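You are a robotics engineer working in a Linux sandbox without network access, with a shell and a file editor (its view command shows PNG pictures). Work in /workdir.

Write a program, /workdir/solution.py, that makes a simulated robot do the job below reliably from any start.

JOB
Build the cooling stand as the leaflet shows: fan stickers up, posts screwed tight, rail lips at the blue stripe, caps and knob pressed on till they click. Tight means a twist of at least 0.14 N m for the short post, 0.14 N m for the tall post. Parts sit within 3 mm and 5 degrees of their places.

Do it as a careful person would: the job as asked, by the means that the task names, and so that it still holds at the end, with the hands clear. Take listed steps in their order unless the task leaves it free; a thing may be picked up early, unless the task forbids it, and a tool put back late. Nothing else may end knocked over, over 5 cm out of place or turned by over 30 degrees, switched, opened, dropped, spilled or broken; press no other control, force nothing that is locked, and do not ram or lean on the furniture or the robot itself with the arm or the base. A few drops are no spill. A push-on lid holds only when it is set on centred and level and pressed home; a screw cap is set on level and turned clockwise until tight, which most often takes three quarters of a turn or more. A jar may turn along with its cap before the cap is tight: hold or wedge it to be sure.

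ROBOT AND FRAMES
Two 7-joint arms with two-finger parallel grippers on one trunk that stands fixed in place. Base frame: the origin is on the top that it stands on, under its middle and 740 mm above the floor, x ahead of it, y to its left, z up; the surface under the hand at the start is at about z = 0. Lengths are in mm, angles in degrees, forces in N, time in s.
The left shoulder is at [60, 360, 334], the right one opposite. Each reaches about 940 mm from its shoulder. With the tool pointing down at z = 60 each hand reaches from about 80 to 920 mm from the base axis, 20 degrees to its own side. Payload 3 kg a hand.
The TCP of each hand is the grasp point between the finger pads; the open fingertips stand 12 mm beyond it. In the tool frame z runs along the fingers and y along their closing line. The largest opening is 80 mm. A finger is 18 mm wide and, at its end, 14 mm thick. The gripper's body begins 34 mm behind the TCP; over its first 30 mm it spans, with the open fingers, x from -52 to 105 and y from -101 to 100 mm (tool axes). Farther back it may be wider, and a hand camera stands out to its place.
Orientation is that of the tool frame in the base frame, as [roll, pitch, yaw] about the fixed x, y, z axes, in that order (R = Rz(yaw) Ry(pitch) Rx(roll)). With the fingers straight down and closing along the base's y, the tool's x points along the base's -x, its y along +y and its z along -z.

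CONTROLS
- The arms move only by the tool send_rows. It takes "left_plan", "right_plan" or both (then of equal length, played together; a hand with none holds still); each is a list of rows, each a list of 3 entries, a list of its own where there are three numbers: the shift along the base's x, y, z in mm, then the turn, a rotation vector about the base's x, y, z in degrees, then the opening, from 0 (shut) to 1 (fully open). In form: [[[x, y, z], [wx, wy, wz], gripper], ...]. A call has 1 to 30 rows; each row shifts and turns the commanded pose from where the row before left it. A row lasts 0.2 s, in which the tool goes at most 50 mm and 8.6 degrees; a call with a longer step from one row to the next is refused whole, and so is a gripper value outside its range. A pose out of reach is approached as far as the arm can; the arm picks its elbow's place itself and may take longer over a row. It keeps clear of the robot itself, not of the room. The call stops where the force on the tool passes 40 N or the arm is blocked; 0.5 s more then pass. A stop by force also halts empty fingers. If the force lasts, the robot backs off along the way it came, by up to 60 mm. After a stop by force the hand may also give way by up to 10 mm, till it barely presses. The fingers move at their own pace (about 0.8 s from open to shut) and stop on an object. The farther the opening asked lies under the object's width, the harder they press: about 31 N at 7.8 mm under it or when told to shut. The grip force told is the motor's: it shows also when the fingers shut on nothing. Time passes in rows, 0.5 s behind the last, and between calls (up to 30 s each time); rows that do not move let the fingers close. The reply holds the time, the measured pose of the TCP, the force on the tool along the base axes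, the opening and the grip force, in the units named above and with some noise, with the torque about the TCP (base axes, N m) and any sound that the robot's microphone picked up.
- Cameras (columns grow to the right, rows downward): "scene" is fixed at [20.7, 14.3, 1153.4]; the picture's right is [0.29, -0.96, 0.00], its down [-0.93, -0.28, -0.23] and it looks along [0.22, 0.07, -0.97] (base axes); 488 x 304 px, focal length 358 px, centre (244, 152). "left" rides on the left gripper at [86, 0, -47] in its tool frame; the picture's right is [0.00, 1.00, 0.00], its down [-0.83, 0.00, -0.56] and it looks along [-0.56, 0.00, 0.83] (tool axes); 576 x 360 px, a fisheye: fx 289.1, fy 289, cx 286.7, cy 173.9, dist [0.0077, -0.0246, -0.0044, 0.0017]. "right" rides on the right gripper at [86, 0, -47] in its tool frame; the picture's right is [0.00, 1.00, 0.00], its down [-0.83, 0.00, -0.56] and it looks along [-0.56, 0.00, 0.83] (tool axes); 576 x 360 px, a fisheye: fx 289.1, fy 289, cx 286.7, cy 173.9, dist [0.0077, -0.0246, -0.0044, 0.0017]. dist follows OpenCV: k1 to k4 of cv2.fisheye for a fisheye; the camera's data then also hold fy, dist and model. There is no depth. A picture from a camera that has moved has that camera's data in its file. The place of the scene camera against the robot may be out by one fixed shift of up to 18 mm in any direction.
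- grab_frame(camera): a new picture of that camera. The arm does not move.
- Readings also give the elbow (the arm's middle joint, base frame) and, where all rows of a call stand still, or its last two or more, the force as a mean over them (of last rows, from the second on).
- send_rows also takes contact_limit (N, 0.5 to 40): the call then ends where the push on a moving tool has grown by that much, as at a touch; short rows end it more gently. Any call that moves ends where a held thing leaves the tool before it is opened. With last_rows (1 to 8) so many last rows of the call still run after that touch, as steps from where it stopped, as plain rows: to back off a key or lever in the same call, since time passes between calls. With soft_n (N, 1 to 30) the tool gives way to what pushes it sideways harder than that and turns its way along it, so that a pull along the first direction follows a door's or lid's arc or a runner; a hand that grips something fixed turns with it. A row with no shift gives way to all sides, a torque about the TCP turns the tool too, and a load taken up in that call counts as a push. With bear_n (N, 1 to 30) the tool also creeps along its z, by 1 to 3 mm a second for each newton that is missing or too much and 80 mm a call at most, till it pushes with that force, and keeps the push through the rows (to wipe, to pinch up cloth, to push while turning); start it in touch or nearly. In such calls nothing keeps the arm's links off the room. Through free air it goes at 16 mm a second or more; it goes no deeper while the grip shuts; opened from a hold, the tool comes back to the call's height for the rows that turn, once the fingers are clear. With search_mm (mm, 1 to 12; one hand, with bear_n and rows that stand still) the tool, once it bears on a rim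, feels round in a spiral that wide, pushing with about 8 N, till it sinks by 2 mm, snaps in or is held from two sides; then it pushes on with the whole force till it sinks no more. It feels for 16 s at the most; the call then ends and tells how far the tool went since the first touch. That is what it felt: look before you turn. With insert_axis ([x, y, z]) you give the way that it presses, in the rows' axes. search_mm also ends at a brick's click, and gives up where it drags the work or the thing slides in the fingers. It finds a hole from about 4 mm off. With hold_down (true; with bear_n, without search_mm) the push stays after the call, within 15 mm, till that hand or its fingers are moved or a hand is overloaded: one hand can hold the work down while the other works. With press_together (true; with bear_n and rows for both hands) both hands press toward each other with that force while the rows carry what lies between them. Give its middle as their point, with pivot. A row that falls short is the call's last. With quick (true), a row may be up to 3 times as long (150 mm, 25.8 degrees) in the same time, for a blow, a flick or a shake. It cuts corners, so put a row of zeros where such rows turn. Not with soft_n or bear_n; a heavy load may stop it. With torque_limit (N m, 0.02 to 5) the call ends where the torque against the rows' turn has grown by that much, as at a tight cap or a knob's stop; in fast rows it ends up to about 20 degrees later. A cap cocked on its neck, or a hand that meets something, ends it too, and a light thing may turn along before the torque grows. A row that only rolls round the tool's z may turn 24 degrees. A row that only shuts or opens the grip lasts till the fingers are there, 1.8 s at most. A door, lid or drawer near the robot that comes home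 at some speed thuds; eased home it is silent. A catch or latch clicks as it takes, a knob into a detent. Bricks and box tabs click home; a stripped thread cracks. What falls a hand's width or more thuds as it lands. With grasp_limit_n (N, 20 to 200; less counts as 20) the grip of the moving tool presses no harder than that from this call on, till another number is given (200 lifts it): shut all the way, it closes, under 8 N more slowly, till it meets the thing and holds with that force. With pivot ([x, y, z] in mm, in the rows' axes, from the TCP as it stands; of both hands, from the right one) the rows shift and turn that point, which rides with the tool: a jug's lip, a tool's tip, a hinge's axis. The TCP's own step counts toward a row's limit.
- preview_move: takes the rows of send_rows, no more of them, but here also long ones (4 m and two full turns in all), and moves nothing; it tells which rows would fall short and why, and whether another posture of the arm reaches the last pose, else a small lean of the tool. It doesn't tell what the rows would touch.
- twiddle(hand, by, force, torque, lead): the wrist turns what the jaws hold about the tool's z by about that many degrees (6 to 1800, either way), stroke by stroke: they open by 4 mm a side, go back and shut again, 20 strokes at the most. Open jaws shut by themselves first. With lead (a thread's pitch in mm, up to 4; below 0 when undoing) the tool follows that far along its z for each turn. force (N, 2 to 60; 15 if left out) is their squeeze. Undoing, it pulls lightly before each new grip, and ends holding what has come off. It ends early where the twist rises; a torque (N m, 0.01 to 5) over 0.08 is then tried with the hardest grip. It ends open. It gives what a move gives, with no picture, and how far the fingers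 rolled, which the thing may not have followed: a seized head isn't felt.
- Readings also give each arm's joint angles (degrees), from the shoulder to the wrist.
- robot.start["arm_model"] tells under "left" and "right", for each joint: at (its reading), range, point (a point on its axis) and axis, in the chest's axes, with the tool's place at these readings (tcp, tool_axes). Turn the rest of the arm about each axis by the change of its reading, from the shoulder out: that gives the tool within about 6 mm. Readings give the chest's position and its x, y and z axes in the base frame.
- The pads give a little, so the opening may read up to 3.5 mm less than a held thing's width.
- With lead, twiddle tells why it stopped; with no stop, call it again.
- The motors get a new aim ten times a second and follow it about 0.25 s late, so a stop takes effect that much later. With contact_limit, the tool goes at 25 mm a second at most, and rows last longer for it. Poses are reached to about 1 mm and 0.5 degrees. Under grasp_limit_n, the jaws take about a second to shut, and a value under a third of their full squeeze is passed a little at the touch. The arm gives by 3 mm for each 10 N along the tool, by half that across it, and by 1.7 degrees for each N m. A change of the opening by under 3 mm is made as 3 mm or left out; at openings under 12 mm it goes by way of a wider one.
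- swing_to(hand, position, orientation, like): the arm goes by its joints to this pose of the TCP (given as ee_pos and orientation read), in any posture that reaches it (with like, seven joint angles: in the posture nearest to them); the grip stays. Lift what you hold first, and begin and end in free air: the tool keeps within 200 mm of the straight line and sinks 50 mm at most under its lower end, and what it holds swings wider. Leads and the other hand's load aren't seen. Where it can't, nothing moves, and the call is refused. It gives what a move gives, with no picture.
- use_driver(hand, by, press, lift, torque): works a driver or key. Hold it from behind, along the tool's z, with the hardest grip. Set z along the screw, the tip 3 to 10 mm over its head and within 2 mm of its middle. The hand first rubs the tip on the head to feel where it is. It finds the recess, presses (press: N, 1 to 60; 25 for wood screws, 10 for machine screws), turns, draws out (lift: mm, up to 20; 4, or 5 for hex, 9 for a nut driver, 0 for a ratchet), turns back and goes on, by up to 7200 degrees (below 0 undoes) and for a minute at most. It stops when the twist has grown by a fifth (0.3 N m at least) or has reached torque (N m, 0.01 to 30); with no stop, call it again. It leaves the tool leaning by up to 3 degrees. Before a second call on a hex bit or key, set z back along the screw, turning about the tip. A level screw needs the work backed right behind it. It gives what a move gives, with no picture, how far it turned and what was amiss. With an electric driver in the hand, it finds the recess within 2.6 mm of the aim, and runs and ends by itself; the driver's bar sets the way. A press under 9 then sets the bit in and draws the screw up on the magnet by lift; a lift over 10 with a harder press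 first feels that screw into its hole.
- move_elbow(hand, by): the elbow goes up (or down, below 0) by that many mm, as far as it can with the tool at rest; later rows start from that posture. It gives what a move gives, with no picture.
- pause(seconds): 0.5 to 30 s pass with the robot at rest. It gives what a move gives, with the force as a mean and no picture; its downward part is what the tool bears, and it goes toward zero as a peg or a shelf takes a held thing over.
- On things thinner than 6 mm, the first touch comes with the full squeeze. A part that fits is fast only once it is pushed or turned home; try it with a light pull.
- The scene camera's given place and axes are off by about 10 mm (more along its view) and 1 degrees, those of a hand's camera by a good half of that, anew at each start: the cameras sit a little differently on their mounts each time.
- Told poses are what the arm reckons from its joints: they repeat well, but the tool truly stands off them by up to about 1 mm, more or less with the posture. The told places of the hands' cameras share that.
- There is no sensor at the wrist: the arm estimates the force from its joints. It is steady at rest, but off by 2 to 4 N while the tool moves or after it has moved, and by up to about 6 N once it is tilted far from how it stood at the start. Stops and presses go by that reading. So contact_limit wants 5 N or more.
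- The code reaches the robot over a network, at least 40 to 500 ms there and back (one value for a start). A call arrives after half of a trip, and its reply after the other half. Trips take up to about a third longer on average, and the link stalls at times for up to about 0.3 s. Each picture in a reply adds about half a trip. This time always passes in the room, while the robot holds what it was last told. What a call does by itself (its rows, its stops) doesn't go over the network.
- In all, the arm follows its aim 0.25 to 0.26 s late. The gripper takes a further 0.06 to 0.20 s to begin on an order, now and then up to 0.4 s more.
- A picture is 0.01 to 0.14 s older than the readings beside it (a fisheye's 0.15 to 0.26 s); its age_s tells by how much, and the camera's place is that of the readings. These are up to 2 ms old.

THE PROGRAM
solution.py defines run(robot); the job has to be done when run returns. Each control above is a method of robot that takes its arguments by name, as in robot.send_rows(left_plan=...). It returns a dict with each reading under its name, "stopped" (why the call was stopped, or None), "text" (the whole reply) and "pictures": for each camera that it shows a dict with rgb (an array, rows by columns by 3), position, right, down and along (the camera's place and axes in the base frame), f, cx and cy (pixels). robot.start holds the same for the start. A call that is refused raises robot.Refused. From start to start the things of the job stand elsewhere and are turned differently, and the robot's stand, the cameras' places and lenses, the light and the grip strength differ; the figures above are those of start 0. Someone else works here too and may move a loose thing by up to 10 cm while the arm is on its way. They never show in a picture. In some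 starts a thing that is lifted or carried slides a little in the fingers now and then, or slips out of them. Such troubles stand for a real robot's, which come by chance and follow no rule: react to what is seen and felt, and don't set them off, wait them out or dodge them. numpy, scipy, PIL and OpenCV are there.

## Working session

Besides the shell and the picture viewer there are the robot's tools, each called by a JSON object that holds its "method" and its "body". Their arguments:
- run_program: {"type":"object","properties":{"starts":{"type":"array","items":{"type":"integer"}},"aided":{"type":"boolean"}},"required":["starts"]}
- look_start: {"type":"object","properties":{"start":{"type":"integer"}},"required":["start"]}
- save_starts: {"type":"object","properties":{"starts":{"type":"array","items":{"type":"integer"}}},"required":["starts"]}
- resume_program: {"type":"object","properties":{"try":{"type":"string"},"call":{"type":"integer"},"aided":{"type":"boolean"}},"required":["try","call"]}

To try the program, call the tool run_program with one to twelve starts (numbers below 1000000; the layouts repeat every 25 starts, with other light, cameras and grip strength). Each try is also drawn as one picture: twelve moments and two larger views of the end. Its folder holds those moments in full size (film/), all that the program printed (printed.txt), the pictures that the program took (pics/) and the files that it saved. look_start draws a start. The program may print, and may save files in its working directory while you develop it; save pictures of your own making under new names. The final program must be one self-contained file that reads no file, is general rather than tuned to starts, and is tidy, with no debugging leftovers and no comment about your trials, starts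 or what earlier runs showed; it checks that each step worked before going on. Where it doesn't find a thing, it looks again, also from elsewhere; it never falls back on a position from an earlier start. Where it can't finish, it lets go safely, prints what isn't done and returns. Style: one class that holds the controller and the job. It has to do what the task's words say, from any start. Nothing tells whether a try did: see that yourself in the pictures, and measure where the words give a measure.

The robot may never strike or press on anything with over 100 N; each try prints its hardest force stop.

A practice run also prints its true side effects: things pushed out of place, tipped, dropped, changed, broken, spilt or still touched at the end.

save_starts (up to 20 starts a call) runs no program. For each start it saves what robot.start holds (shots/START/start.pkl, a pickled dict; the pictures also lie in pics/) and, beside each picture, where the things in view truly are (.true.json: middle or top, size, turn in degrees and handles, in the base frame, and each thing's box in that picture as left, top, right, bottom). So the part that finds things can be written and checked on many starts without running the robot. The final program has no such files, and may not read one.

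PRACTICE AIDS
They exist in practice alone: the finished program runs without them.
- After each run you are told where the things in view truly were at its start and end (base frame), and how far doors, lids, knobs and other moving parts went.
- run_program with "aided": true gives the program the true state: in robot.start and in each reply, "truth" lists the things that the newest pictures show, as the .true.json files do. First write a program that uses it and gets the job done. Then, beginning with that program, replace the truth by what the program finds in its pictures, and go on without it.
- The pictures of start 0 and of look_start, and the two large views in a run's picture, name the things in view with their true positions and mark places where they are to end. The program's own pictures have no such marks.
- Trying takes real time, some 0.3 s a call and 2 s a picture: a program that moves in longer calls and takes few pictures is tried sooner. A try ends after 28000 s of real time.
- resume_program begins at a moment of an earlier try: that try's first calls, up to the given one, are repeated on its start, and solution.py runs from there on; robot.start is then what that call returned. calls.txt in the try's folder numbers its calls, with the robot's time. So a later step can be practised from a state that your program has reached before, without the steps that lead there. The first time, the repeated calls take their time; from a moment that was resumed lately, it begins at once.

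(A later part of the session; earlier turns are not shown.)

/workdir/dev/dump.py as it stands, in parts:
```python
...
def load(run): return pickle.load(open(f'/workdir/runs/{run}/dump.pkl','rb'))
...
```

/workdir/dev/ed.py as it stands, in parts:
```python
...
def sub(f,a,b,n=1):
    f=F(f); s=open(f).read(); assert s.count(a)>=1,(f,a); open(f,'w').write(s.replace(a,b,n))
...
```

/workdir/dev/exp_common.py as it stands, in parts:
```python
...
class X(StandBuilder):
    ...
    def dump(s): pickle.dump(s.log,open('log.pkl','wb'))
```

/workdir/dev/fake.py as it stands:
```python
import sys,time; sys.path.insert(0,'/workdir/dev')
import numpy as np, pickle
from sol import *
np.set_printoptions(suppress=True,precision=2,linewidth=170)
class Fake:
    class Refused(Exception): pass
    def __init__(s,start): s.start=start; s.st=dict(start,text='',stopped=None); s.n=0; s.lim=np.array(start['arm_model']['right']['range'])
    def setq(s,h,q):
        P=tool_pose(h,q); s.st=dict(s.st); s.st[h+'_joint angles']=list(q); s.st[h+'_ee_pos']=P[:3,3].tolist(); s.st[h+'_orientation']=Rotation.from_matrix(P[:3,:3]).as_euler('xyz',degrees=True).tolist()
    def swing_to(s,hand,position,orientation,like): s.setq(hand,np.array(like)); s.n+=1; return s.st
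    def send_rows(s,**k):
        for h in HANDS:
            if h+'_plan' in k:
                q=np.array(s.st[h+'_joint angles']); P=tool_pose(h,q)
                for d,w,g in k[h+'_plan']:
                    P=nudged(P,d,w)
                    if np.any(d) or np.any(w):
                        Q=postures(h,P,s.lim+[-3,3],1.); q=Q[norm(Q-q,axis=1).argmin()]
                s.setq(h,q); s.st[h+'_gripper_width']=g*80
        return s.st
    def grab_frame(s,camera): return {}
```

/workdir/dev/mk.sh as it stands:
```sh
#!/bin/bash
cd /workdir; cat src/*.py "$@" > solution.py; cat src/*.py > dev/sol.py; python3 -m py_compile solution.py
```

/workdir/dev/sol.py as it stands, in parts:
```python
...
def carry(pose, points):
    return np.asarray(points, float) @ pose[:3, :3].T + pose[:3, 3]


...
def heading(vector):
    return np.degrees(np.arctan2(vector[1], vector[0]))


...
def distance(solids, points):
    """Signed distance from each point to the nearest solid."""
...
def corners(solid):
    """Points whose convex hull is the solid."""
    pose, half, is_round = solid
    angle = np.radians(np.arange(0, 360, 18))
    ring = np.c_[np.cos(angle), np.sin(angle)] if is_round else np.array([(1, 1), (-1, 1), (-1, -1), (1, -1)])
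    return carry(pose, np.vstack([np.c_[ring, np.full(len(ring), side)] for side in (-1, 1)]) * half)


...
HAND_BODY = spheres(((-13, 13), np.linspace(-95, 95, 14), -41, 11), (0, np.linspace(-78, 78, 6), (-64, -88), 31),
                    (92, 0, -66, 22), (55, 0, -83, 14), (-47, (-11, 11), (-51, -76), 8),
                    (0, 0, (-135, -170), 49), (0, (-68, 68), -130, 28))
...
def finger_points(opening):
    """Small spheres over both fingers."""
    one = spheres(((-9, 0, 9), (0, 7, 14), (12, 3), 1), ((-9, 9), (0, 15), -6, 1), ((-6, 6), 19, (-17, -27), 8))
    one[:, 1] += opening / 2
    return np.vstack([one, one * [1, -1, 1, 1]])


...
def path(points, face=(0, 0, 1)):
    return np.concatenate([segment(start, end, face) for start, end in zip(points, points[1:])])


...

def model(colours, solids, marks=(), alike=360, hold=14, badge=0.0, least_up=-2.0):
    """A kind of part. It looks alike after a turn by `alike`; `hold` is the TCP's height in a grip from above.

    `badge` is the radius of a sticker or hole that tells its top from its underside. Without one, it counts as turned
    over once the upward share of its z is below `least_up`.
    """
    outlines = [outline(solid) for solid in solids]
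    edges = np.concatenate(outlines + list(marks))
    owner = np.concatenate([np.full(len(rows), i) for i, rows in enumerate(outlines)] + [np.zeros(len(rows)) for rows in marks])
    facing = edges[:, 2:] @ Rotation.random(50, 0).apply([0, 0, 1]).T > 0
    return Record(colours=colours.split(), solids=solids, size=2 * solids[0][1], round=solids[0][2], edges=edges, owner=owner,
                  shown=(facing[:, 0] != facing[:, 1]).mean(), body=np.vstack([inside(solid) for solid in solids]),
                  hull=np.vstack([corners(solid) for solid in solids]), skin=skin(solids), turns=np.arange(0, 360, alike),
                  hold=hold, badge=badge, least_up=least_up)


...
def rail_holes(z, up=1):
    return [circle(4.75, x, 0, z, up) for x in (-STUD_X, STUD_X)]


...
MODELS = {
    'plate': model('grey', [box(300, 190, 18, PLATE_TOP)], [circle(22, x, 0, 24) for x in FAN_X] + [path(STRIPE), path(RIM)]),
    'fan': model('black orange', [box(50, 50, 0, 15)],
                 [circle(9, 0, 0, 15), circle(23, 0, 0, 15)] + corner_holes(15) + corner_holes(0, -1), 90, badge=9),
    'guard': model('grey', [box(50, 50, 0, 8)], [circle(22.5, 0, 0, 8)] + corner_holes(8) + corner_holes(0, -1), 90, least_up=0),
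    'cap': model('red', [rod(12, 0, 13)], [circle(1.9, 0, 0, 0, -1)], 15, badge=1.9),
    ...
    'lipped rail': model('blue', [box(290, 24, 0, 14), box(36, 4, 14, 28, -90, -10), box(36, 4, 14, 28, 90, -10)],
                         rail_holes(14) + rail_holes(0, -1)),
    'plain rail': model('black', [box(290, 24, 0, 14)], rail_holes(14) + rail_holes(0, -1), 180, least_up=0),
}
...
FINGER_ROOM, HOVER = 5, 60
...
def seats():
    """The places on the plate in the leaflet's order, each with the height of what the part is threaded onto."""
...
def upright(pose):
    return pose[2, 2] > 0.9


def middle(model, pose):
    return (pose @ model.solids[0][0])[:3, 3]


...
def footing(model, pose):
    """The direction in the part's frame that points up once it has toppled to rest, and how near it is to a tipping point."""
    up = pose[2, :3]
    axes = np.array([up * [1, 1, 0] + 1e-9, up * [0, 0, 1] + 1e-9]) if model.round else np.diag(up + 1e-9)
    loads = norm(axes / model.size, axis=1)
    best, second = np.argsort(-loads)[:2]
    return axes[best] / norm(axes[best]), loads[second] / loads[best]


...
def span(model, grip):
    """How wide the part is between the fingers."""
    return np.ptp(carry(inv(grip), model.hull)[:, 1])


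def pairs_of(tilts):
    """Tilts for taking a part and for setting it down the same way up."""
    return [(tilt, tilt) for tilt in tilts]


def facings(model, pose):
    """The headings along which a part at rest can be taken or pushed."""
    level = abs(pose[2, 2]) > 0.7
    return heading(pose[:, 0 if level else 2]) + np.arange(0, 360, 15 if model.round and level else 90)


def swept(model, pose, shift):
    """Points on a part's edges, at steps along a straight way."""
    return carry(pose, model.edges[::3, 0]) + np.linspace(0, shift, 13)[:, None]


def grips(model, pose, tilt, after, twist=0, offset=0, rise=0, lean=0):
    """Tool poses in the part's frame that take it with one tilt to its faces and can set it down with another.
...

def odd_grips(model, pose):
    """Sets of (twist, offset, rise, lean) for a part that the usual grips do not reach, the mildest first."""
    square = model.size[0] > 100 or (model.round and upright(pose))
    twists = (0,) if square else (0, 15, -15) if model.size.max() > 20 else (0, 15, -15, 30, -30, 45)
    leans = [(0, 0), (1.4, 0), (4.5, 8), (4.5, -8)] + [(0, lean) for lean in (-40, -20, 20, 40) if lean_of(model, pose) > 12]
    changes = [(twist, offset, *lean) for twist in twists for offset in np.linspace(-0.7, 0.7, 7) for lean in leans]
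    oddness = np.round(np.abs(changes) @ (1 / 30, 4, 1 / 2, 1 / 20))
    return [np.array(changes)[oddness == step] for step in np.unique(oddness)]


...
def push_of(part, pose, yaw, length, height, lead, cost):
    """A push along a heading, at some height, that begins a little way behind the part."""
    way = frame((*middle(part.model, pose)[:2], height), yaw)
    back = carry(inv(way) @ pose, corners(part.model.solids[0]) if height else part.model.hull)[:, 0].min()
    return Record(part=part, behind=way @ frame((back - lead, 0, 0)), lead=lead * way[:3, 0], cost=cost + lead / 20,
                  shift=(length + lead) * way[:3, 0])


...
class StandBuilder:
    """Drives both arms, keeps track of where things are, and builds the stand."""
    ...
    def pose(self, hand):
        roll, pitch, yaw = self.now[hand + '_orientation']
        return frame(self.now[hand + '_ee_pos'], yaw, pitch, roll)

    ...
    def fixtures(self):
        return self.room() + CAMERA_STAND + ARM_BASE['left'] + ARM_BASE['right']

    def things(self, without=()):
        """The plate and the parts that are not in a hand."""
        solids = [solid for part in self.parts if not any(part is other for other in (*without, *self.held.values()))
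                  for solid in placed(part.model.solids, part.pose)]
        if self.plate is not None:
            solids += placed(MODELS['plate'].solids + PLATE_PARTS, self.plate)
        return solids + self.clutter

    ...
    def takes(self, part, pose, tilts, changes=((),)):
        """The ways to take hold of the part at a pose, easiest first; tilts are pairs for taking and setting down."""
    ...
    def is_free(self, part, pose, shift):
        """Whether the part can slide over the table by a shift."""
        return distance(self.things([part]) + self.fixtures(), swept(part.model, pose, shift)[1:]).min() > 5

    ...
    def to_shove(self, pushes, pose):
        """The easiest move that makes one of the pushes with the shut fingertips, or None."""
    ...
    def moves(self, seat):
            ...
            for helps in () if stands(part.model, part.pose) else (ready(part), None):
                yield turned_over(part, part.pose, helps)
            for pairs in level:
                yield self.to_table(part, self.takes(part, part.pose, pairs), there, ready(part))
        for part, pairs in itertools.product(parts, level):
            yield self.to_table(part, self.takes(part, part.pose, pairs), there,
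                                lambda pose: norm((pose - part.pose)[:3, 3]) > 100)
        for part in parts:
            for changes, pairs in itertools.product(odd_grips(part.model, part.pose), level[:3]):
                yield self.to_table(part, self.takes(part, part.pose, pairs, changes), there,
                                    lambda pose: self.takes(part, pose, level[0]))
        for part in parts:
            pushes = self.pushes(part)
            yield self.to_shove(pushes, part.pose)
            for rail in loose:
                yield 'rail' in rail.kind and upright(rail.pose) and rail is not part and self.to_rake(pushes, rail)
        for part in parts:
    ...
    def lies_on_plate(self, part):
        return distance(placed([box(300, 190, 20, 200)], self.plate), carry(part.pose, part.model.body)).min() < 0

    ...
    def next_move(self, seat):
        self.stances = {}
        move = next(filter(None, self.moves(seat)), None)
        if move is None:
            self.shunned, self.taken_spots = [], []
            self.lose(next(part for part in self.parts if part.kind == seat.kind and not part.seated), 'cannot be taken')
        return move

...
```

```bash
cd /workdir; cat > dev/state.py <<'E'
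import sys,pickle,time; sys.path.insert(0,'/workdir/dev')
from sol import *
from fake import Fake
np.set_printoptions(suppress=True,precision=1,linewidth=190)
def builder(run,i):
    D=pickle.load(open(f'/workdir/runs/{run}/dump.pkl','rb')); S=D['seeks'][i]['found']
    b=StandBuilder(Fake(D['start'])); b.robot.preview_move=lambda **k: dict(text='')
    b.plate,b.leaflet,b.edges=S['plate'],S['leaflet'],S['edges']; b.clutter=list(S['clutter'])
    b.parts=[Record(kind=k,model=MODELS[k],pose=P,seated=st) for k,P,st in S['parts']]
    for seat,j in zip(b.seats,S['seats']):
        if j is not None: seat.part=b.parts[j]; seat.end=inv(b.plate)@seat.part.pose
    return b
def tell(m):
    if not m: return str(m)
    if m.push: return f"push {m.push.part.kind} {m.hand[0]}{m.cost:.0f} by {m.push.shift.round()} h{m.push.behind[2,3]:.0f} with {m.part.kind}"
    return f"{m.part.kind} {middle(m.part.model,m.part.pose).round()} {m.hand[0]}{m.cost:.0f} {m.tilts} "+('seat' if m.rest is None else f'table {m.rest[:3,3].round()}')
E
cat > dev/t50.py <<'E'
from state import *
b=builder('026_start22',7); p=b.parts[-1]; print(p.kind,p.pose.round(2), carry(inv(b.leaflet),p.pose[:3,3]))
top = carry(p.pose, corners(p.model.solids[0]))[:, 2].max()
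push = push_of(p, p.pose, heading(-p.pose[:, 2]), 36, top - 6, 6, 0); print(top,push.shift,b.is_free(p,p.pose,push.shift), distance(b.things([p]) + b.fixtures(), swept(p.model, p.pose, push.shift)).min(1), tell(b.to_shove([push],p.pose)))
for ch in odd_grips(p.model,p.pose):
    t=b.takes(p,p.pose,pairs_of((0,15,-15)),ch); print(len(ch),len(t), t and t[0].cost)
b=builder('026_start17',10); p=b.parts[-1]; print(p.kind,(inv(b.plate)@p.pose).round(2),carry(inv(b.plate),middle(p.model,p.pose)))
E
bash dev/mk.sh; cd dev; python t50.py
```

```text
lipped rail [[  0.5   0.7  -0.5 518.4]
 [  0.9  -0.4   0.3 387.1]
 [  0.   -0.6  -0.8  18.4]
 [  0.    0.    0.    1. ]] [-311.6    7.6   18.4]
25.56938122315117 [ 36.3 -21.1   0. ] False [26.6 23.4 20.3 17.2 14.  10.9  7.8  4.7  1.9 -0.8 -3.5 -5.3 -6.9] push lipped rail l1 by [ 36. -21.   0.] h20 with lipped rail
1 0 []
5 0 []
10 0 []
14 0 []
14 0 []
12 0 []
cap [[  0.1   0.1   1.  -38. ]
 [ -0.9  -0.5   0.2 -12.5]
 [  0.5  -0.9   0.   29.7]
 [  0.    0.    0.    1. ]] [-31.6 -11.4  29.7]
```

```bash
cd /workdir/dev; cat > t51.py <<'E'
from state import *
b=builder('026_start17',10); p=b.parts[-1]
for i in (6,10,14,20,24):
  b=builder('026_start17',i); p=b.parts[-1]; print(p.kind,carry(inv(b.plate),middle(p.model,p.pose)),heading((inv(b.plate)@p.pose)[:,2]))
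  res=[]
  for ch in np.vstack(odd_grips(p.model,p.pose)):
    for g in grips(p.model,p.pose,0,0,*ch):
        tool=p.pose@g; w=min(round(span(p.model,g))+2*FINGER_ROOM,80); shape=np.vstack([HAND_BODY,finger_points(w)])
        pts=carry(tool,shape[:,:3]); d=distance(b.things([p]),pts)-shape[:,3]; res.append((d.min().round(1),ch.round(2).tolist(),round(heading((inv(b.plate)@tool)[:,0])),shape[d.argmin()].tolist()))
  res.sort(key=lambda r:-r[0]); print(*res[:3],sep='\n')
E
python t51.py
```

```text
cap [-31.4 -11.4  30.2] 10.95876041744996
(np.float64(-0.0), [-15.0, -0.7, 0.0, 0.0], 176, [-9.0, 27.5, -6.0, 1.0])
(np.float64(-0.0), [-15.0, 0.7, 0.0, 0.0], -4, [9.0, -27.5, -6.0, 1.0])
(np.float64(-0.0), [-15.0, -0.7, 1.4, 0.0], 176, [-9.0, 27.5, -6.0, 1.0])
cap [-31.6 -11.4  29.7] 9.351367405258928
(np.float64(-0.6), [-15.0, -0.7, 0.0, 0.0], 174, [-9.0, 27.5, -6.0, 1.0])
(np.float64(-0.6), [-15.0, 0.7, 0.0, 0.0], -6, [9.0, -27.5, -6.0, 1.0])
(np.float64(-0.6), [-15.0, -0.7, 1.4, 0.0], 174, [-9.0, 27.5, -6.0, 1.0])
cap [-31.7 -11.5  29.9] 14.490090135621744
(np.float64(-0.1), [-15.0, -0.47, 0.0, 0.0], 179, [6.0, 31.5, -17.0, 8.0])
(np.float64(-0.1), [-15.0, 0.47, 0.0, 0.0], -1, [-6.0, -31.5, -17.0, 8.0])
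(np.float64(-0.1), [-15.0, -0.47, 1.4, 0.0], 179, [6.0, 31.5, -17.0, 8.0])
cap [-31.4 -11.5  30.2] 11.276980621166322
(np.float64(0.1), [-15.0, -0.7, 0.0, 0.0], 176, [-9.0, 27.5, -6.0, 1.0])
(np.float64(0.1), [-15.0, 0.7, 0.0, 0.0], -4, [9.0, -27.5, -6.0, 1.0])
(np.float64(0.1), [-15.0, -0.7, 1.4, 0.0], 176, [-9.0, 27.5, -6.0, 1.0])
cap [-31.5 -11.2  30.3] 14.91158460714861
(np.float64(-0.1), [-15.0, -0.47, 0.0, 0.0], 180, [6.0, 31.5, -17.0, 8.0])
(np.float64(-0.1), [-15.0, 0.47, 0.0, 0.0], 0, [-6.0, -31.5, -17.0, 8.0])
(np.float64(-0.1), [-15.0, -0.47, 1.4, 0.0], 180, [6.0, 31.5, -17.0, 8.0])
```

```bash
cd /workdir; cat dev/ed.py; python - <<'E'
import sys; sys.path.insert(0,'dev')
from ed import *
sub('b_parts','''def odd_grips(model, pose):
    """Sets of (twist, offset, rise, lean) for a part that the usual grips do not reach, the mildest first."""
    square = model.size[0] > 100 or (model.round and upright(pose))
    twists = (0,) if square else (0, 15, -15) if model.size.max() > 20 else (0, 15, -15, 30, -30, 45)
''','''def odd_grips(model, pose, lanes):
    """Sets of (twist, offset, rise, lean) for a part that the usual grips do not reach, the mildest first.

    A small part may also be taken square to the headings of some narrow lanes.
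    """
    square, small = model.size[0] > 100 or (model.round and upright(pose)), model.size.max() <= 20
    twists = [0] if square else [0, 15, -15, 30, -30, 45] if small else [0, 15, -15]
    twists += [(lane - facings(model, pose)[0] + 45) % 90 - 45 for lane in lanes if small]
    offsets = np.linspace(-0.7, 0.7, 7) * (1.25 if lanes and small else 1)
''')
sub('b_parts',"for offset in np.linspace(-0.7, 0.7, 7) for lean in leans]","for offset in offsets for lean in leans]")
sub('f_plan','''            for changes, pairs in itertools.product(odd_grips(part.model, part.pose), level[:3]):''','''            lanes = [heading(self.plate[:, 0])] if self.lies_on_plate(part) else []
            for changes, pairs in itertools.product(odd_grips(part.model, part.pose, lanes), level[:3]):''')
sub('a_geo',"((-6, 6), 19, (-17, -27), 8))","((-4, 4), (15, 20), (-17, -27), 7.5))")
sub('b_parts',"hold=14, badge=0.0, least_up=-2.0):","hold=14, badge=0.0, least_up=-2.0, upended=(0, 0, -1)):")
sub('b_parts',"""over once the upward share of its z is below `least_up`.
""","""over once the upward share of its z is below `least_up`. `upended` points up when it rests upside down.
""")
sub('b_parts',"badge=badge, least_up=least_up)","badge=badge, least_up=least_up, upended=np.array(upended))")
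sub('b_parts',"""                         rail_holes(14) + rail_holes(0, -1)),
    'plain""","""                         rail_holes(14) + rail_holes(0, -1), upended=(0, -0.574, -0.819)),
    'plain""")
sub('b_parts',"""    return axes[best] / norm(axes[best]), loads[second] / loads[best]""","""    up = model.upended if axes[best, 2] < 0 else axes[best]
    return up / norm(up), loads[second] / loads[best]""")
E
grep -n "finger_points(" src/*.py | cut -c1-150; bash dev/mk.sh; cat > dev/t52.py <<'E'
from state import *
for run,i,k in [('026_start22',7,17)]+[('026_start17',i,8) for i in (6,10,14,20,24)]:
    b=builder(run,i); t0=time.time()
    try: print(run,i,tell(b.next_move(b.seats[k])),f'{time.time()-t0:.0f}s')
    except Trouble as e: print(run,i,e,f'{time.time()-t0:.0f}s')
E
cd dev; python t52.py
```

```text
import glob
def F(f): return f if '/' in f else sorted(glob.glob(f'/workdir/src/{f}*.py'))[0]
def sub(f,a,b,n=1):
    f=F(f); s=open(f).read(); assert s.count(a)>=1,(f,a); open(f,'w').write(s.replace(a,b,n))
def cut(f,a,b,new):
    f=F(f); s=open(f).read(); i=s.index(a); j=s.index(b,i) if b else len(s); open(f,'w').write(s[:i]+new+s[j:])
src/a_geometry.py:232:def finger_points(opening):
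src/b_parts.py:279:    tool, points = tool_frame((0, 0, headroom(tilt)), yaw, tilt), finger_points(0)
src/d_motion.py:192:        shape = np.vstack([HAND_BODY, finger_points(self.opening(hand))[::3]])
src/f_planning.py:9:            shape = np.vstack([HAND_BODY, finger_points(width)])
src/g_handling.py:198:        shape = np.vstack([HAND_BODY, finger_points(part.model.size[0] + 2 * FINGER_ROOM)])
026_start22 7 lipped rail [515. 389.  13.] l5 (0, 0) table [508. 393.  19.] 0s
026_start17 6 cap [210. -20.  30.] l8 (0, 0) table [ 318. -120.    6.] 3s
026_start17 10 cap [210. -20.  30.] l8 (0, 0) table [ 318. -120.    6.] 3s
026_start17 14 cap [210. -20.  30.] l8 (0, 0) table [ 321. -122.    6.] 3s
026_start17 20 cap [210. -20.  30.] l8 (0, 0) table [ 318. -120.    6.] 3s
026_start17 24 cap [210. -20.  30.] l8 (0, 0) table [ 321. -122.    6.] 3s
```

```bash
cd /workdir; sed -i 's/finger_points(self.opening(hand))\[::3\]/finger_points(self.opening(hand))[::2]/' src/d_motion.py; bash dev/mk.sh dev/dbg.py; python -c "import solution"; df -h /workdir | tail -1; du -sh runs
```

```text
/dev/vda        252G  3.8G   78G   5% /
1.8G	runs
```

{"method": "run_program", "body": {"starts": [28,32,36,44,45,48,49]}}

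```text
start 28: the program ran to its end; ended at 2604 s after 1479 calls; force stops 0; side effects: none; picture: runs/027_start28/film.png
truly, at the start (base frame, mm): cooler plate middle [297.0, 13.0, 27.0], turned -86.0 degrees; small fan middle [111.0, 140.0, 8.0], turned -91.0 degrees; fan guard middle [360.0, 220.0, 16.0], turned -90.0 degrees; small fan middle [239.0, 269.0, 8.0], turned -4.0 degrees; fan guard middle [362.0, 316.0, 16.0], turned -91.0 degrees; small fan middle [270.0, 449.0, 8.0], turned -28.0 degrees; fan guard middle [360.0, 390.0, 16.0], turned -90.0 degrees; lipped rail middle [467.0, 330.0, 14.0], turned -93.0 degrees; plain rail middle [475.0, -251.0, 7.0], turned -88.0 degrees; pin cap middle [330.0, -252.0, 7.0], turned 115.0 degrees; short post middle [270.0, -201.0, 13.0], turned -36.0 degrees; short post middle [312.0, -333.0, 13.0], turned -127.0 degrees; tall post middle [249.0, -396.0, 13.0], turned 89.0 degrees; tall post middle [368.0, -450.0, 13.0], turned -95.0 degrees; speed knob middle [421.0, -174.0, 8.0], turned 28.0 degrees; leaflet middle [637.0, 6.0, 133.0], turned -88.0 degrees
truly, at the end (base frame, mm): cooler plate middle [296.0, 9.0, 27.0], turned -87.0 degrees; small fan middle [292.0, 84.0, 32.0], turned -87.0 degrees; fan guard middle [292.0, 84.0, 43.0], turned -87.0 degrees; small fan middle [296.0, 10.0, 32.0], turned 3.0 degrees; fan guard middle [296.0, 10.0, 43.0], turned -87.0 degrees; small fan middle [300.0, -65.0, 32.0], turned 3.0 degrees; fan guard middle [299.0, -65.0, 43.0], turned -177.0 degrees; lipped rail middle [224.0, 5.0, 80.0], turned -87.0 degrees; plain rail middle [368.0, 13.0, 97.0], turned -87.0 degrees; pin cap middle [275.0, 28.0, 54.0], turned -104.0 degrees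; pin cap middle [271.0, 103.0, 54.0], turned -47.0 degrees; pin cap middle [317.0, -10.0, 54.0], turned -151.0 degrees; pin cap middle [313.0, 65.0, 54.0], turned 133.0 degrees; pin cap middle [279.0, -47.0, 54.0], turned 60.0 degrees; pin cap middle [321.0, -85.0, 54.0], turned -100.0 degrees; short post middle [217.0, 133.0, 50.0], turned -2.0 degrees
The stand is built.

start 32: the program ran to its end; ended at 2554 s after 1406 calls; force stops 0; side effects: none; picture: runs/027_start32/film.png
truly, at the start (base frame, mm): cooler plate middle [300.0, 150.0, 27.0], turned -90.0 degrees; small fan middle [181.0, 388.0, 8.0], turned -161.0 degrees; fan guard middle [354.0, 357.0, 16.0], turned -90.0 degrees; small fan middle [217.0, 510.0, 8.0], turned 13.0 degrees; fan guard middle [359.0, 450.0, 16.0], turned -86.0 degrees; fan guard middle [357.0, 535.0, 16.0], turned -92.0 degrees; lipped rail middle [462.0, 464.0, 14.0], turned -86.0 degrees; plain rail middle [447.0, -186.0, 7.0], turned -94.0 degrees; pin cap middle [347.0, -47.0, 7.0], turned -63.0 degrees; pin cap middle [226.0, -85.0, 7.0], turned -174.0 degrees; pin cap middle [226.0, -127.0, 7.0], turned -27.0 degrees; short post middle [364.0, -102.0, 13.0], turned 141.0 degrees; short post middle [382.0, -197.0, 13.0], turned -56.0 degrees; tall post middle [301.0, -227.0, 13.0], turned -174.0 degrees; tall post middle [303.0, -392.0, 13.0], turned -105.0 degrees; speed knob middle [291.0, -35.0, 8.0], turned -94.0 degrees
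truly, at the end (base frame, mm): cooler plate middle [296.0, 148.0, 27.0], turned -90.0 degrees; small fan middle [296.0, 73.0, 32.0], turned 0.0 degrees; fan guard middle [296.0, 223.0, 43.0], turned -90.0 degrees; small fan middle [296.0, 223.0, 32.0], turned -90.0 degrees; fan guard middle [296.0, 148.0, 43.0], turned 180.0 degrees; small fan middle [296.0, 148.0, 32.0], turned 180.0 degrees; fan guard middle [296.0, 73.0, 43.0], turned 180.0 degrees; lipped rail middle [224.0, 147.0, 80.0], turned -90.0 degrees; plain rail middle [368.0, 148.0, 97.0], turned -90.0 degrees; pin cap middle [276.0, 243.0, 54.0], turned -46.0 degrees; pin cap middle [316.0, 203.0, 54.0], turned -47.0 degrees; pin cap middle [276.0, 168.0, 54.0], turned -159.0 degrees; pin cap middle [275.0, 93.0, 54.0], turned -164.0 degrees; pin cap middle [316.0, 128.0, 54.0], turned 3.0 degrees; pin cap middle [315.0, 53.0, 54.0], turned 26.0 degrees; short post middle [224.0, 276.0, 50.0], turned 8.0 degrees
The stand is built.

start 36: the program ran to its end; ended at 2433 s after 1427 calls; force stops 0; side effects: none; picture: runs/027_start36/film.png
truly, at the start (base frame, mm): cooler plate middle [308.0, -146.0, 27.0], turned -93.0 degrees; small fan middle [75.0, -76.0, 8.0], turned -75.0 degrees; fan guard middle [360.0, 70.0, 16.0], turned -90.0 degrees; fan guard middle [365.0, 170.0, 16.0], turned -89.0 degrees; small fan middle [168.0, 270.0, 8.0], turned 161.0 degrees; fan guard middle [360.0, 240.0, 16.0], turned -90.0 degrees; lipped rail middle [466.0, 183.0, 14.0], turned -90.0 degrees; plain rail middle [439.0, -477.0, 7.0], turned -95.0 degrees; pin cap middle [150.0, -301.0, 7.0], turned -143.0 degrees; pin cap middle [364.0, -361.0, 7.0], turned -115.0 degrees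; pin cap middle [289.0, -405.0, 7.0], turned -21.0 degrees; pin cap middle [361.0, -406.0, 7.0], turned -54.0 degrees; pin cap middle [212.0, -506.0, 7.0], turned -41.0 degrees; pin cap middle [353.0, -645.0, 7.0], turned -11.0 degrees; short post middle [302.0, -356.0, 26.0], turned -113.0 degrees; short post middle [359.0, -475.0, 13.0], turned -81.0 degrees
truly, at the end (base frame, mm): cooler plate middle [306.0, -148.0, 27.0], turned -93.0 degrees; small fan middle [310.0, -73.0, 32.0], turned 177.0 degrees; fan guard middle [310.0, -73.0, 43.0], turned -93.0 degrees; small fan middle [302.0, -223.0, 32.0], turned -3.0 degrees; fan guard middle [306.0, -148.0, 43.0], turned -93.0 degrees; small fan middle [307.0, -148.0, 32.0], turned 177.0 degrees; fan guard middle [302.0, -223.0, 43.0], turned -93.0 degrees; lipped rail middle [235.0, -144.0, 80.0], turned -93.0 degrees; plain rail middle [378.0, -151.0, 97.0], turned -93.0 degrees; pin cap middle [322.0, -244.0, 54.0], turned -77.0 degrees; pin cap middle [291.0, -52.0, 54.0], turned -102.0 degrees; pin cap middle [287.0, -127.0, 54.0], turned -110.0 degrees; pin cap middle [329.0, -94.0, 54.0], turned -31.0 degrees; pin cap middle [325.0, -169.0, 54.0], turned -46.0 degrees; pin cap middle [284.0, -202.0, 54.0], turned -73.0 degrees; short post middle [241.0, -17.0, 50.0], turned -100.0 degrees
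The stand is built.

start 44: the program ran to its end; ended at 2074 s after 1168 calls; force stops 0; side effects: none; picture: runs/027_start44/film.png
truly, at the start (base frame, mm): cooler plate middle [247.0, 88.0, 27.0], turned -17.0 degrees; small fan middle [230.0, 291.0, 8.0], turned 161.0 degrees; fan guard middle [360.0, 270.0, 16.0], turned -90.0 degrees; small fan middle [282.0, 417.0, 8.0], turned -52.0 degrees; fan guard middle [360.0, 355.0, 16.0], turned -90.0 degrees; fan guard middle [360.0, 440.0, 16.0], turned -90.0 degrees; lipped rail middle [495.0, 442.0, 14.0], turned 88.0 degrees; plain rail middle [454.0, -297.0, 7.0], turned -92.0 degrees; pin cap middle [349.0, -111.0, 7.0], turned 16.0 degrees; pin cap middle [197.0, -169.0, 7.0], turned 176.0 degrees; pin cap middle [188.0, -238.0, 7.0], turned 21.0 degrees; pin cap middle [196.0, -274.0, 7.0], turned -136.0 degrees; short post middle [374.0, -179.0, 26.0], turned -103.0 degrees; short post middle [314.0, -235.0, 13.0], turned 113.0 degrees; tall post middle [381.0, -331.0, 13.0], turned 119.0 degrees; tall post middle [271.0, -406.0, 13.0], turned -99.0 degrees
truly, at the end (base frame, mm): cooler plate middle [242.0, 91.0, 27.0], turned -17.0 degrees; small fan middle [171.0, 113.0, 32.0], turned 163.0 degrees; fan guard middle [171.0, 114.0, 43.0], turned -107.0 degrees; small fan middle [243.0, 90.0, 32.0], turned -18.0 degrees; fan guard middle [243.0, 90.0, 43.0], turned -107.0 degrees; small fan middle [314.0, 68.0, 32.0], turned 73.0 degrees; fan guard middle [315.0, 68.0, 43.0], turned -107.0 degrees; lipped rail middle [221.0, 23.0, 80.0], turned -17.0 degrees; plain rail middle [265.0, 160.0, 97.0], turned -17.0 degrees; pin cap middle [196.0, 126.0, 54.0], turned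 58.0 degrees; pin cap middle [217.0, 78.0, 54.0], turned -172.0 degrees; pin cap middle [146.0, 100.0, 54.0], turned -157.0 degrees; pin cap middle [267.0, 104.0, 54.0], turned 64.0 degrees; pin cap middle [289.0, 55.0, 54.0], turned -93.0 degrees; pin cap middle [339.0, 82.0, 54.0], turned -36.0 degrees; short post middle [99.0, 60.0, 50.0], turned -59.0 degrees
The stand is built.

start 45: the program ran to its end; ended at 2388 s after 1338 calls; force stops 0; side effects: none; picture: runs/027_start45/film.png
truly, at the start (base frame, mm): cooler plate middle [292.0, -39.0, 27.0], turned 2.0 degrees; small fan middle [183.0, 187.0, 8.0], turned 13.0 degrees; fan guard middle [360.0, 220.0, 16.0], turned -90.0 degrees; small fan middle [211.0, 294.0, 8.0], turned -112.0 degrees; fan guard middle [359.0, 286.0, 16.0], turned -91.0 degrees; small fan middle [188.0, 387.0, 8.0], turned -132.0 degrees; fan guard middle [362.0, 377.0, 16.0], turned -91.0 degrees; lipped rail middle [437.0, 293.0, 14.0], turned -92.0 degrees; plain rail middle [404.0, -359.0, 7.0], turned 89.0 degrees; pin cap middle [293.0, -245.0, 7.0], turned 174.0 degrees; pin cap middle [311.0, -276.0, 7.0], turned -26.0 degrees; pin cap middle [302.0, -202.0, 7.0], turned -142.0 degrees; pin cap middle [308.0, -166.0, 7.0], turned -42.0 degrees; short post middle [351.0, -222.0, 26.0], turned -105.0 degrees; short post middle [251.0, -330.0, 13.0], turned 169.0 degrees; tall post middle [337.0, -380.0, 13.0], turned 69.0 degrees
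truly, at the end (base frame, mm): cooler plate middle [289.0, -40.0, 27.0], turned 3.0 degrees; small fan middle [215.0, -43.0, 32.0], turned 3.0 degrees; fan guard middle [215.0, -43.0, 43.0], turned -87.0 degrees; small fan middle [290.0, -40.0, 32.0], turned -178.0 degrees; fan guard middle [290.0, -39.0, 43.0], turned -87.0 degrees; small fan middle [365.0, -37.0, 32.0], turned 92.0 degrees; fan guard middle [365.0, -36.0, 43.0], turned -88.0 degrees; lipped rail middle [292.0, -112.0, 80.0], turned 3.0 degrees; plain rail middle [287.0, 32.0, 97.0], turned -177.0 degrees; pin cap middle [270.0, -61.0, 54.0], turned 177.0 degrees; pin cap middle [309.0, -19.0, 54.0], turned -8.0 degrees; pin cap middle [234.0, -22.0, 54.0], turned -140.0 degrees; pin cap middle [195.0, -64.0, 54.0], turned -53.0 degrees; pin cap middle [383.0, -16.0, 54.0], turned 40.0 degrees; pin cap middle [345.0, -57.0, 54.0], turned -91.0 degrees; short post middle [165.0, -118.0, 50.0], turned -118.0 degrees
The stand is built.

start 48: the program ran to its end; ended at 4326 s after 1972 calls; force stops 1, the hardest at 40 N; side effects: none; picture: runs/027_start48/film.png
truly, at the start (base frame, mm): cooler plate middle [227.0, 131.0, 27.0], turned 176.0 degrees; small fan middle [187.0, 312.0, 8.0], turned -30.0 degrees; fan guard middle [360.0, 370.0, 16.0], turned -90.0 degrees; small fan middle [286.0, 293.0, 8.0], turned -173.0 degrees; fan guard middle [357.0, 448.0, 16.0], turned -87.0 degrees; small fan middle [129.0, 494.0, 8.0], turned 0.0 degrees; fan guard middle [360.0, 540.0, 16.0], turned -90.0 degrees; lipped rail middle [421.0, 447.0, 14.0], turned -90.0 degrees; plain rail middle [534.0, -171.0, 7.0], turned -82.0 degrees; pin cap middle [279.0, 0.0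, 7.0], turned -132.0 degrees; pin cap middle [365.0, -167.0, 7.0], turned -51.0 degrees; short post middle [385.0, -44.0, 26.0], turned -108.0 degrees; short post middle [295.0, -90.0, 13.0], turned -22.0 degrees; tall post middle [290.0, -218.0, 13.0], turned -157.0 degrees; tall post middle [384.0, -249.0, 13.0], turned -136.0 degrees; speed knob middle [258.0, -35.0, 8.0], turned -167.0 degrees
truly, at the end (base frame, mm): cooler plate middle [223.0, 130.0, 27.0], turned 176.0 degrees; small fan middle [224.0, 131.0, 32.0], turned -4.0 degrees; fan guard middle [298.0, 125.0, 43.0], turned -95.0 degrees; small fan middle [298.0, 124.0, 32.0], turned 176.0 degrees; fan guard middle [223.0, 130.0, 43.0], turned -94.0 degrees; small fan middle [148.0, 136.0, 32.0], turned -94.0 degrees; fan guard middle [149.0, 136.0, 43.0], turned -94.0 degrees; lipped rail middle [487.0, 541.0, 14.0], turned 60.0 degrees; plain rail middle [534.0, -171.0, 7.0], turned -82.0 degrees; pin cap middle [319.0, 143.0, 54.0], turned -135.0 degrees; pin cap middle [127.0, 117.0, 54.0], turned 60.0 degrees; pin cap middle [244.0, 149.0, 54.0], turned -11.0 degrees; pin cap middle [276.0, 106.0, 54.0], turned 85.0 degrees; pin cap middle [201.0, 112.0, 54.0], turned 124.0 degrees; pin cap middle [170.0, 154.0, 54.0], turned -174.0 degrees; short post middle [356.0, 192.0, 50.0], turned -80.0 degrees
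Not done: lipped rail, plain rail

start 49: the program ran to its end; ended at 1459 s after 870 calls; force stops 0; side effects: none; picture: runs/027_start49/film.png
truly, at the start (base frame, mm): cooler plate middle [275.0, 120.0, 27.0], turned -95.0 degrees; small fan middle [289.0, 355.0, 8.0], turned -87.0 degrees; fan guard middle [360.0, 320.0, 16.0], turned -90.0 degrees; small fan middle [185.0, 378.0, 8.0], turned 168.0 degrees; fan guard middle [366.0, 394.0, 16.0], turned -91.0 degrees; small fan middle [234.0, 466.0, 8.0], turned -20.0 degrees; fan guard middle [367.0, 490.0, 16.0], turned -91.0 degrees; lipped rail middle [457.0, 416.0, 14.0], turned -103.0 degrees; plain rail middle [475.0, -212.0, 7.0], turned -90.0 degrees; pin cap middle [287.0, -86.0, 7.0], turned -98.0 degrees; pin cap middle [293.0, -159.0, 7.0], turned -177.0 degrees; pin cap middle [346.0, -136.0, 7.0], turned -55.0 degrees; short post middle [393.0, -215.0, 13.0], turned -126.0 degrees; short post middle [173.0, -254.0, 13.0], turned 48.0 degrees; tall post middle [404.0, -304.0, 13.0], turned -147.0 degrees; tall post middle [310.0, -363.0, 13.0], turned 97.0 degrees
truly, at the end (base frame, mm): cooler plate middle [275.0, 121.0, 27.0], turned -95.0 degrees; small fan middle [282.0, 196.0, 32.0], turned -95.0 degrees; fan guard middle [281.0, 195.0, 43.0], turned -94.0 degrees; small fan middle [269.0, 46.0, 32.0], turned 175.0 degrees; fan guard middle [275.0, 120.0, 43.0], turned 176.0 degrees; small fan middle [275.0, 121.0, 32.0], turned 86.0 degrees; fan guard middle [270.0, 45.0, 43.0], turned 175.0 degrees; lipped rail middle [457.0, 416.0, 14.0], turned -103.0 degrees; plain rail middle [475.0, -212.0, 7.0], turned -90.0 degrees; pin cap middle [263.0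, 217.0, 54.0], turned -72.0 degrees; pin cap middle [257.0, 142.0, 54.0], turned -92.0 degrees; pin cap middle [300.0, 174.0, 54.0], turned -29.0 degrees; pin cap middle [293.0, 99.0, 54.0], turned -173.0 degrees; pin cap middle [228.0, -266.0, 7.0], turned 143.0 degrees; pin cap middle [161.0, -322.0, 7.0], turned -119.0 degrees; short post middle [393.0, -215.0, 13.0], turned -126.0 degrees
Not done: cap, cap, cap, knob, short post, short post, tall post, tall post, lipped rail, plain rail
```

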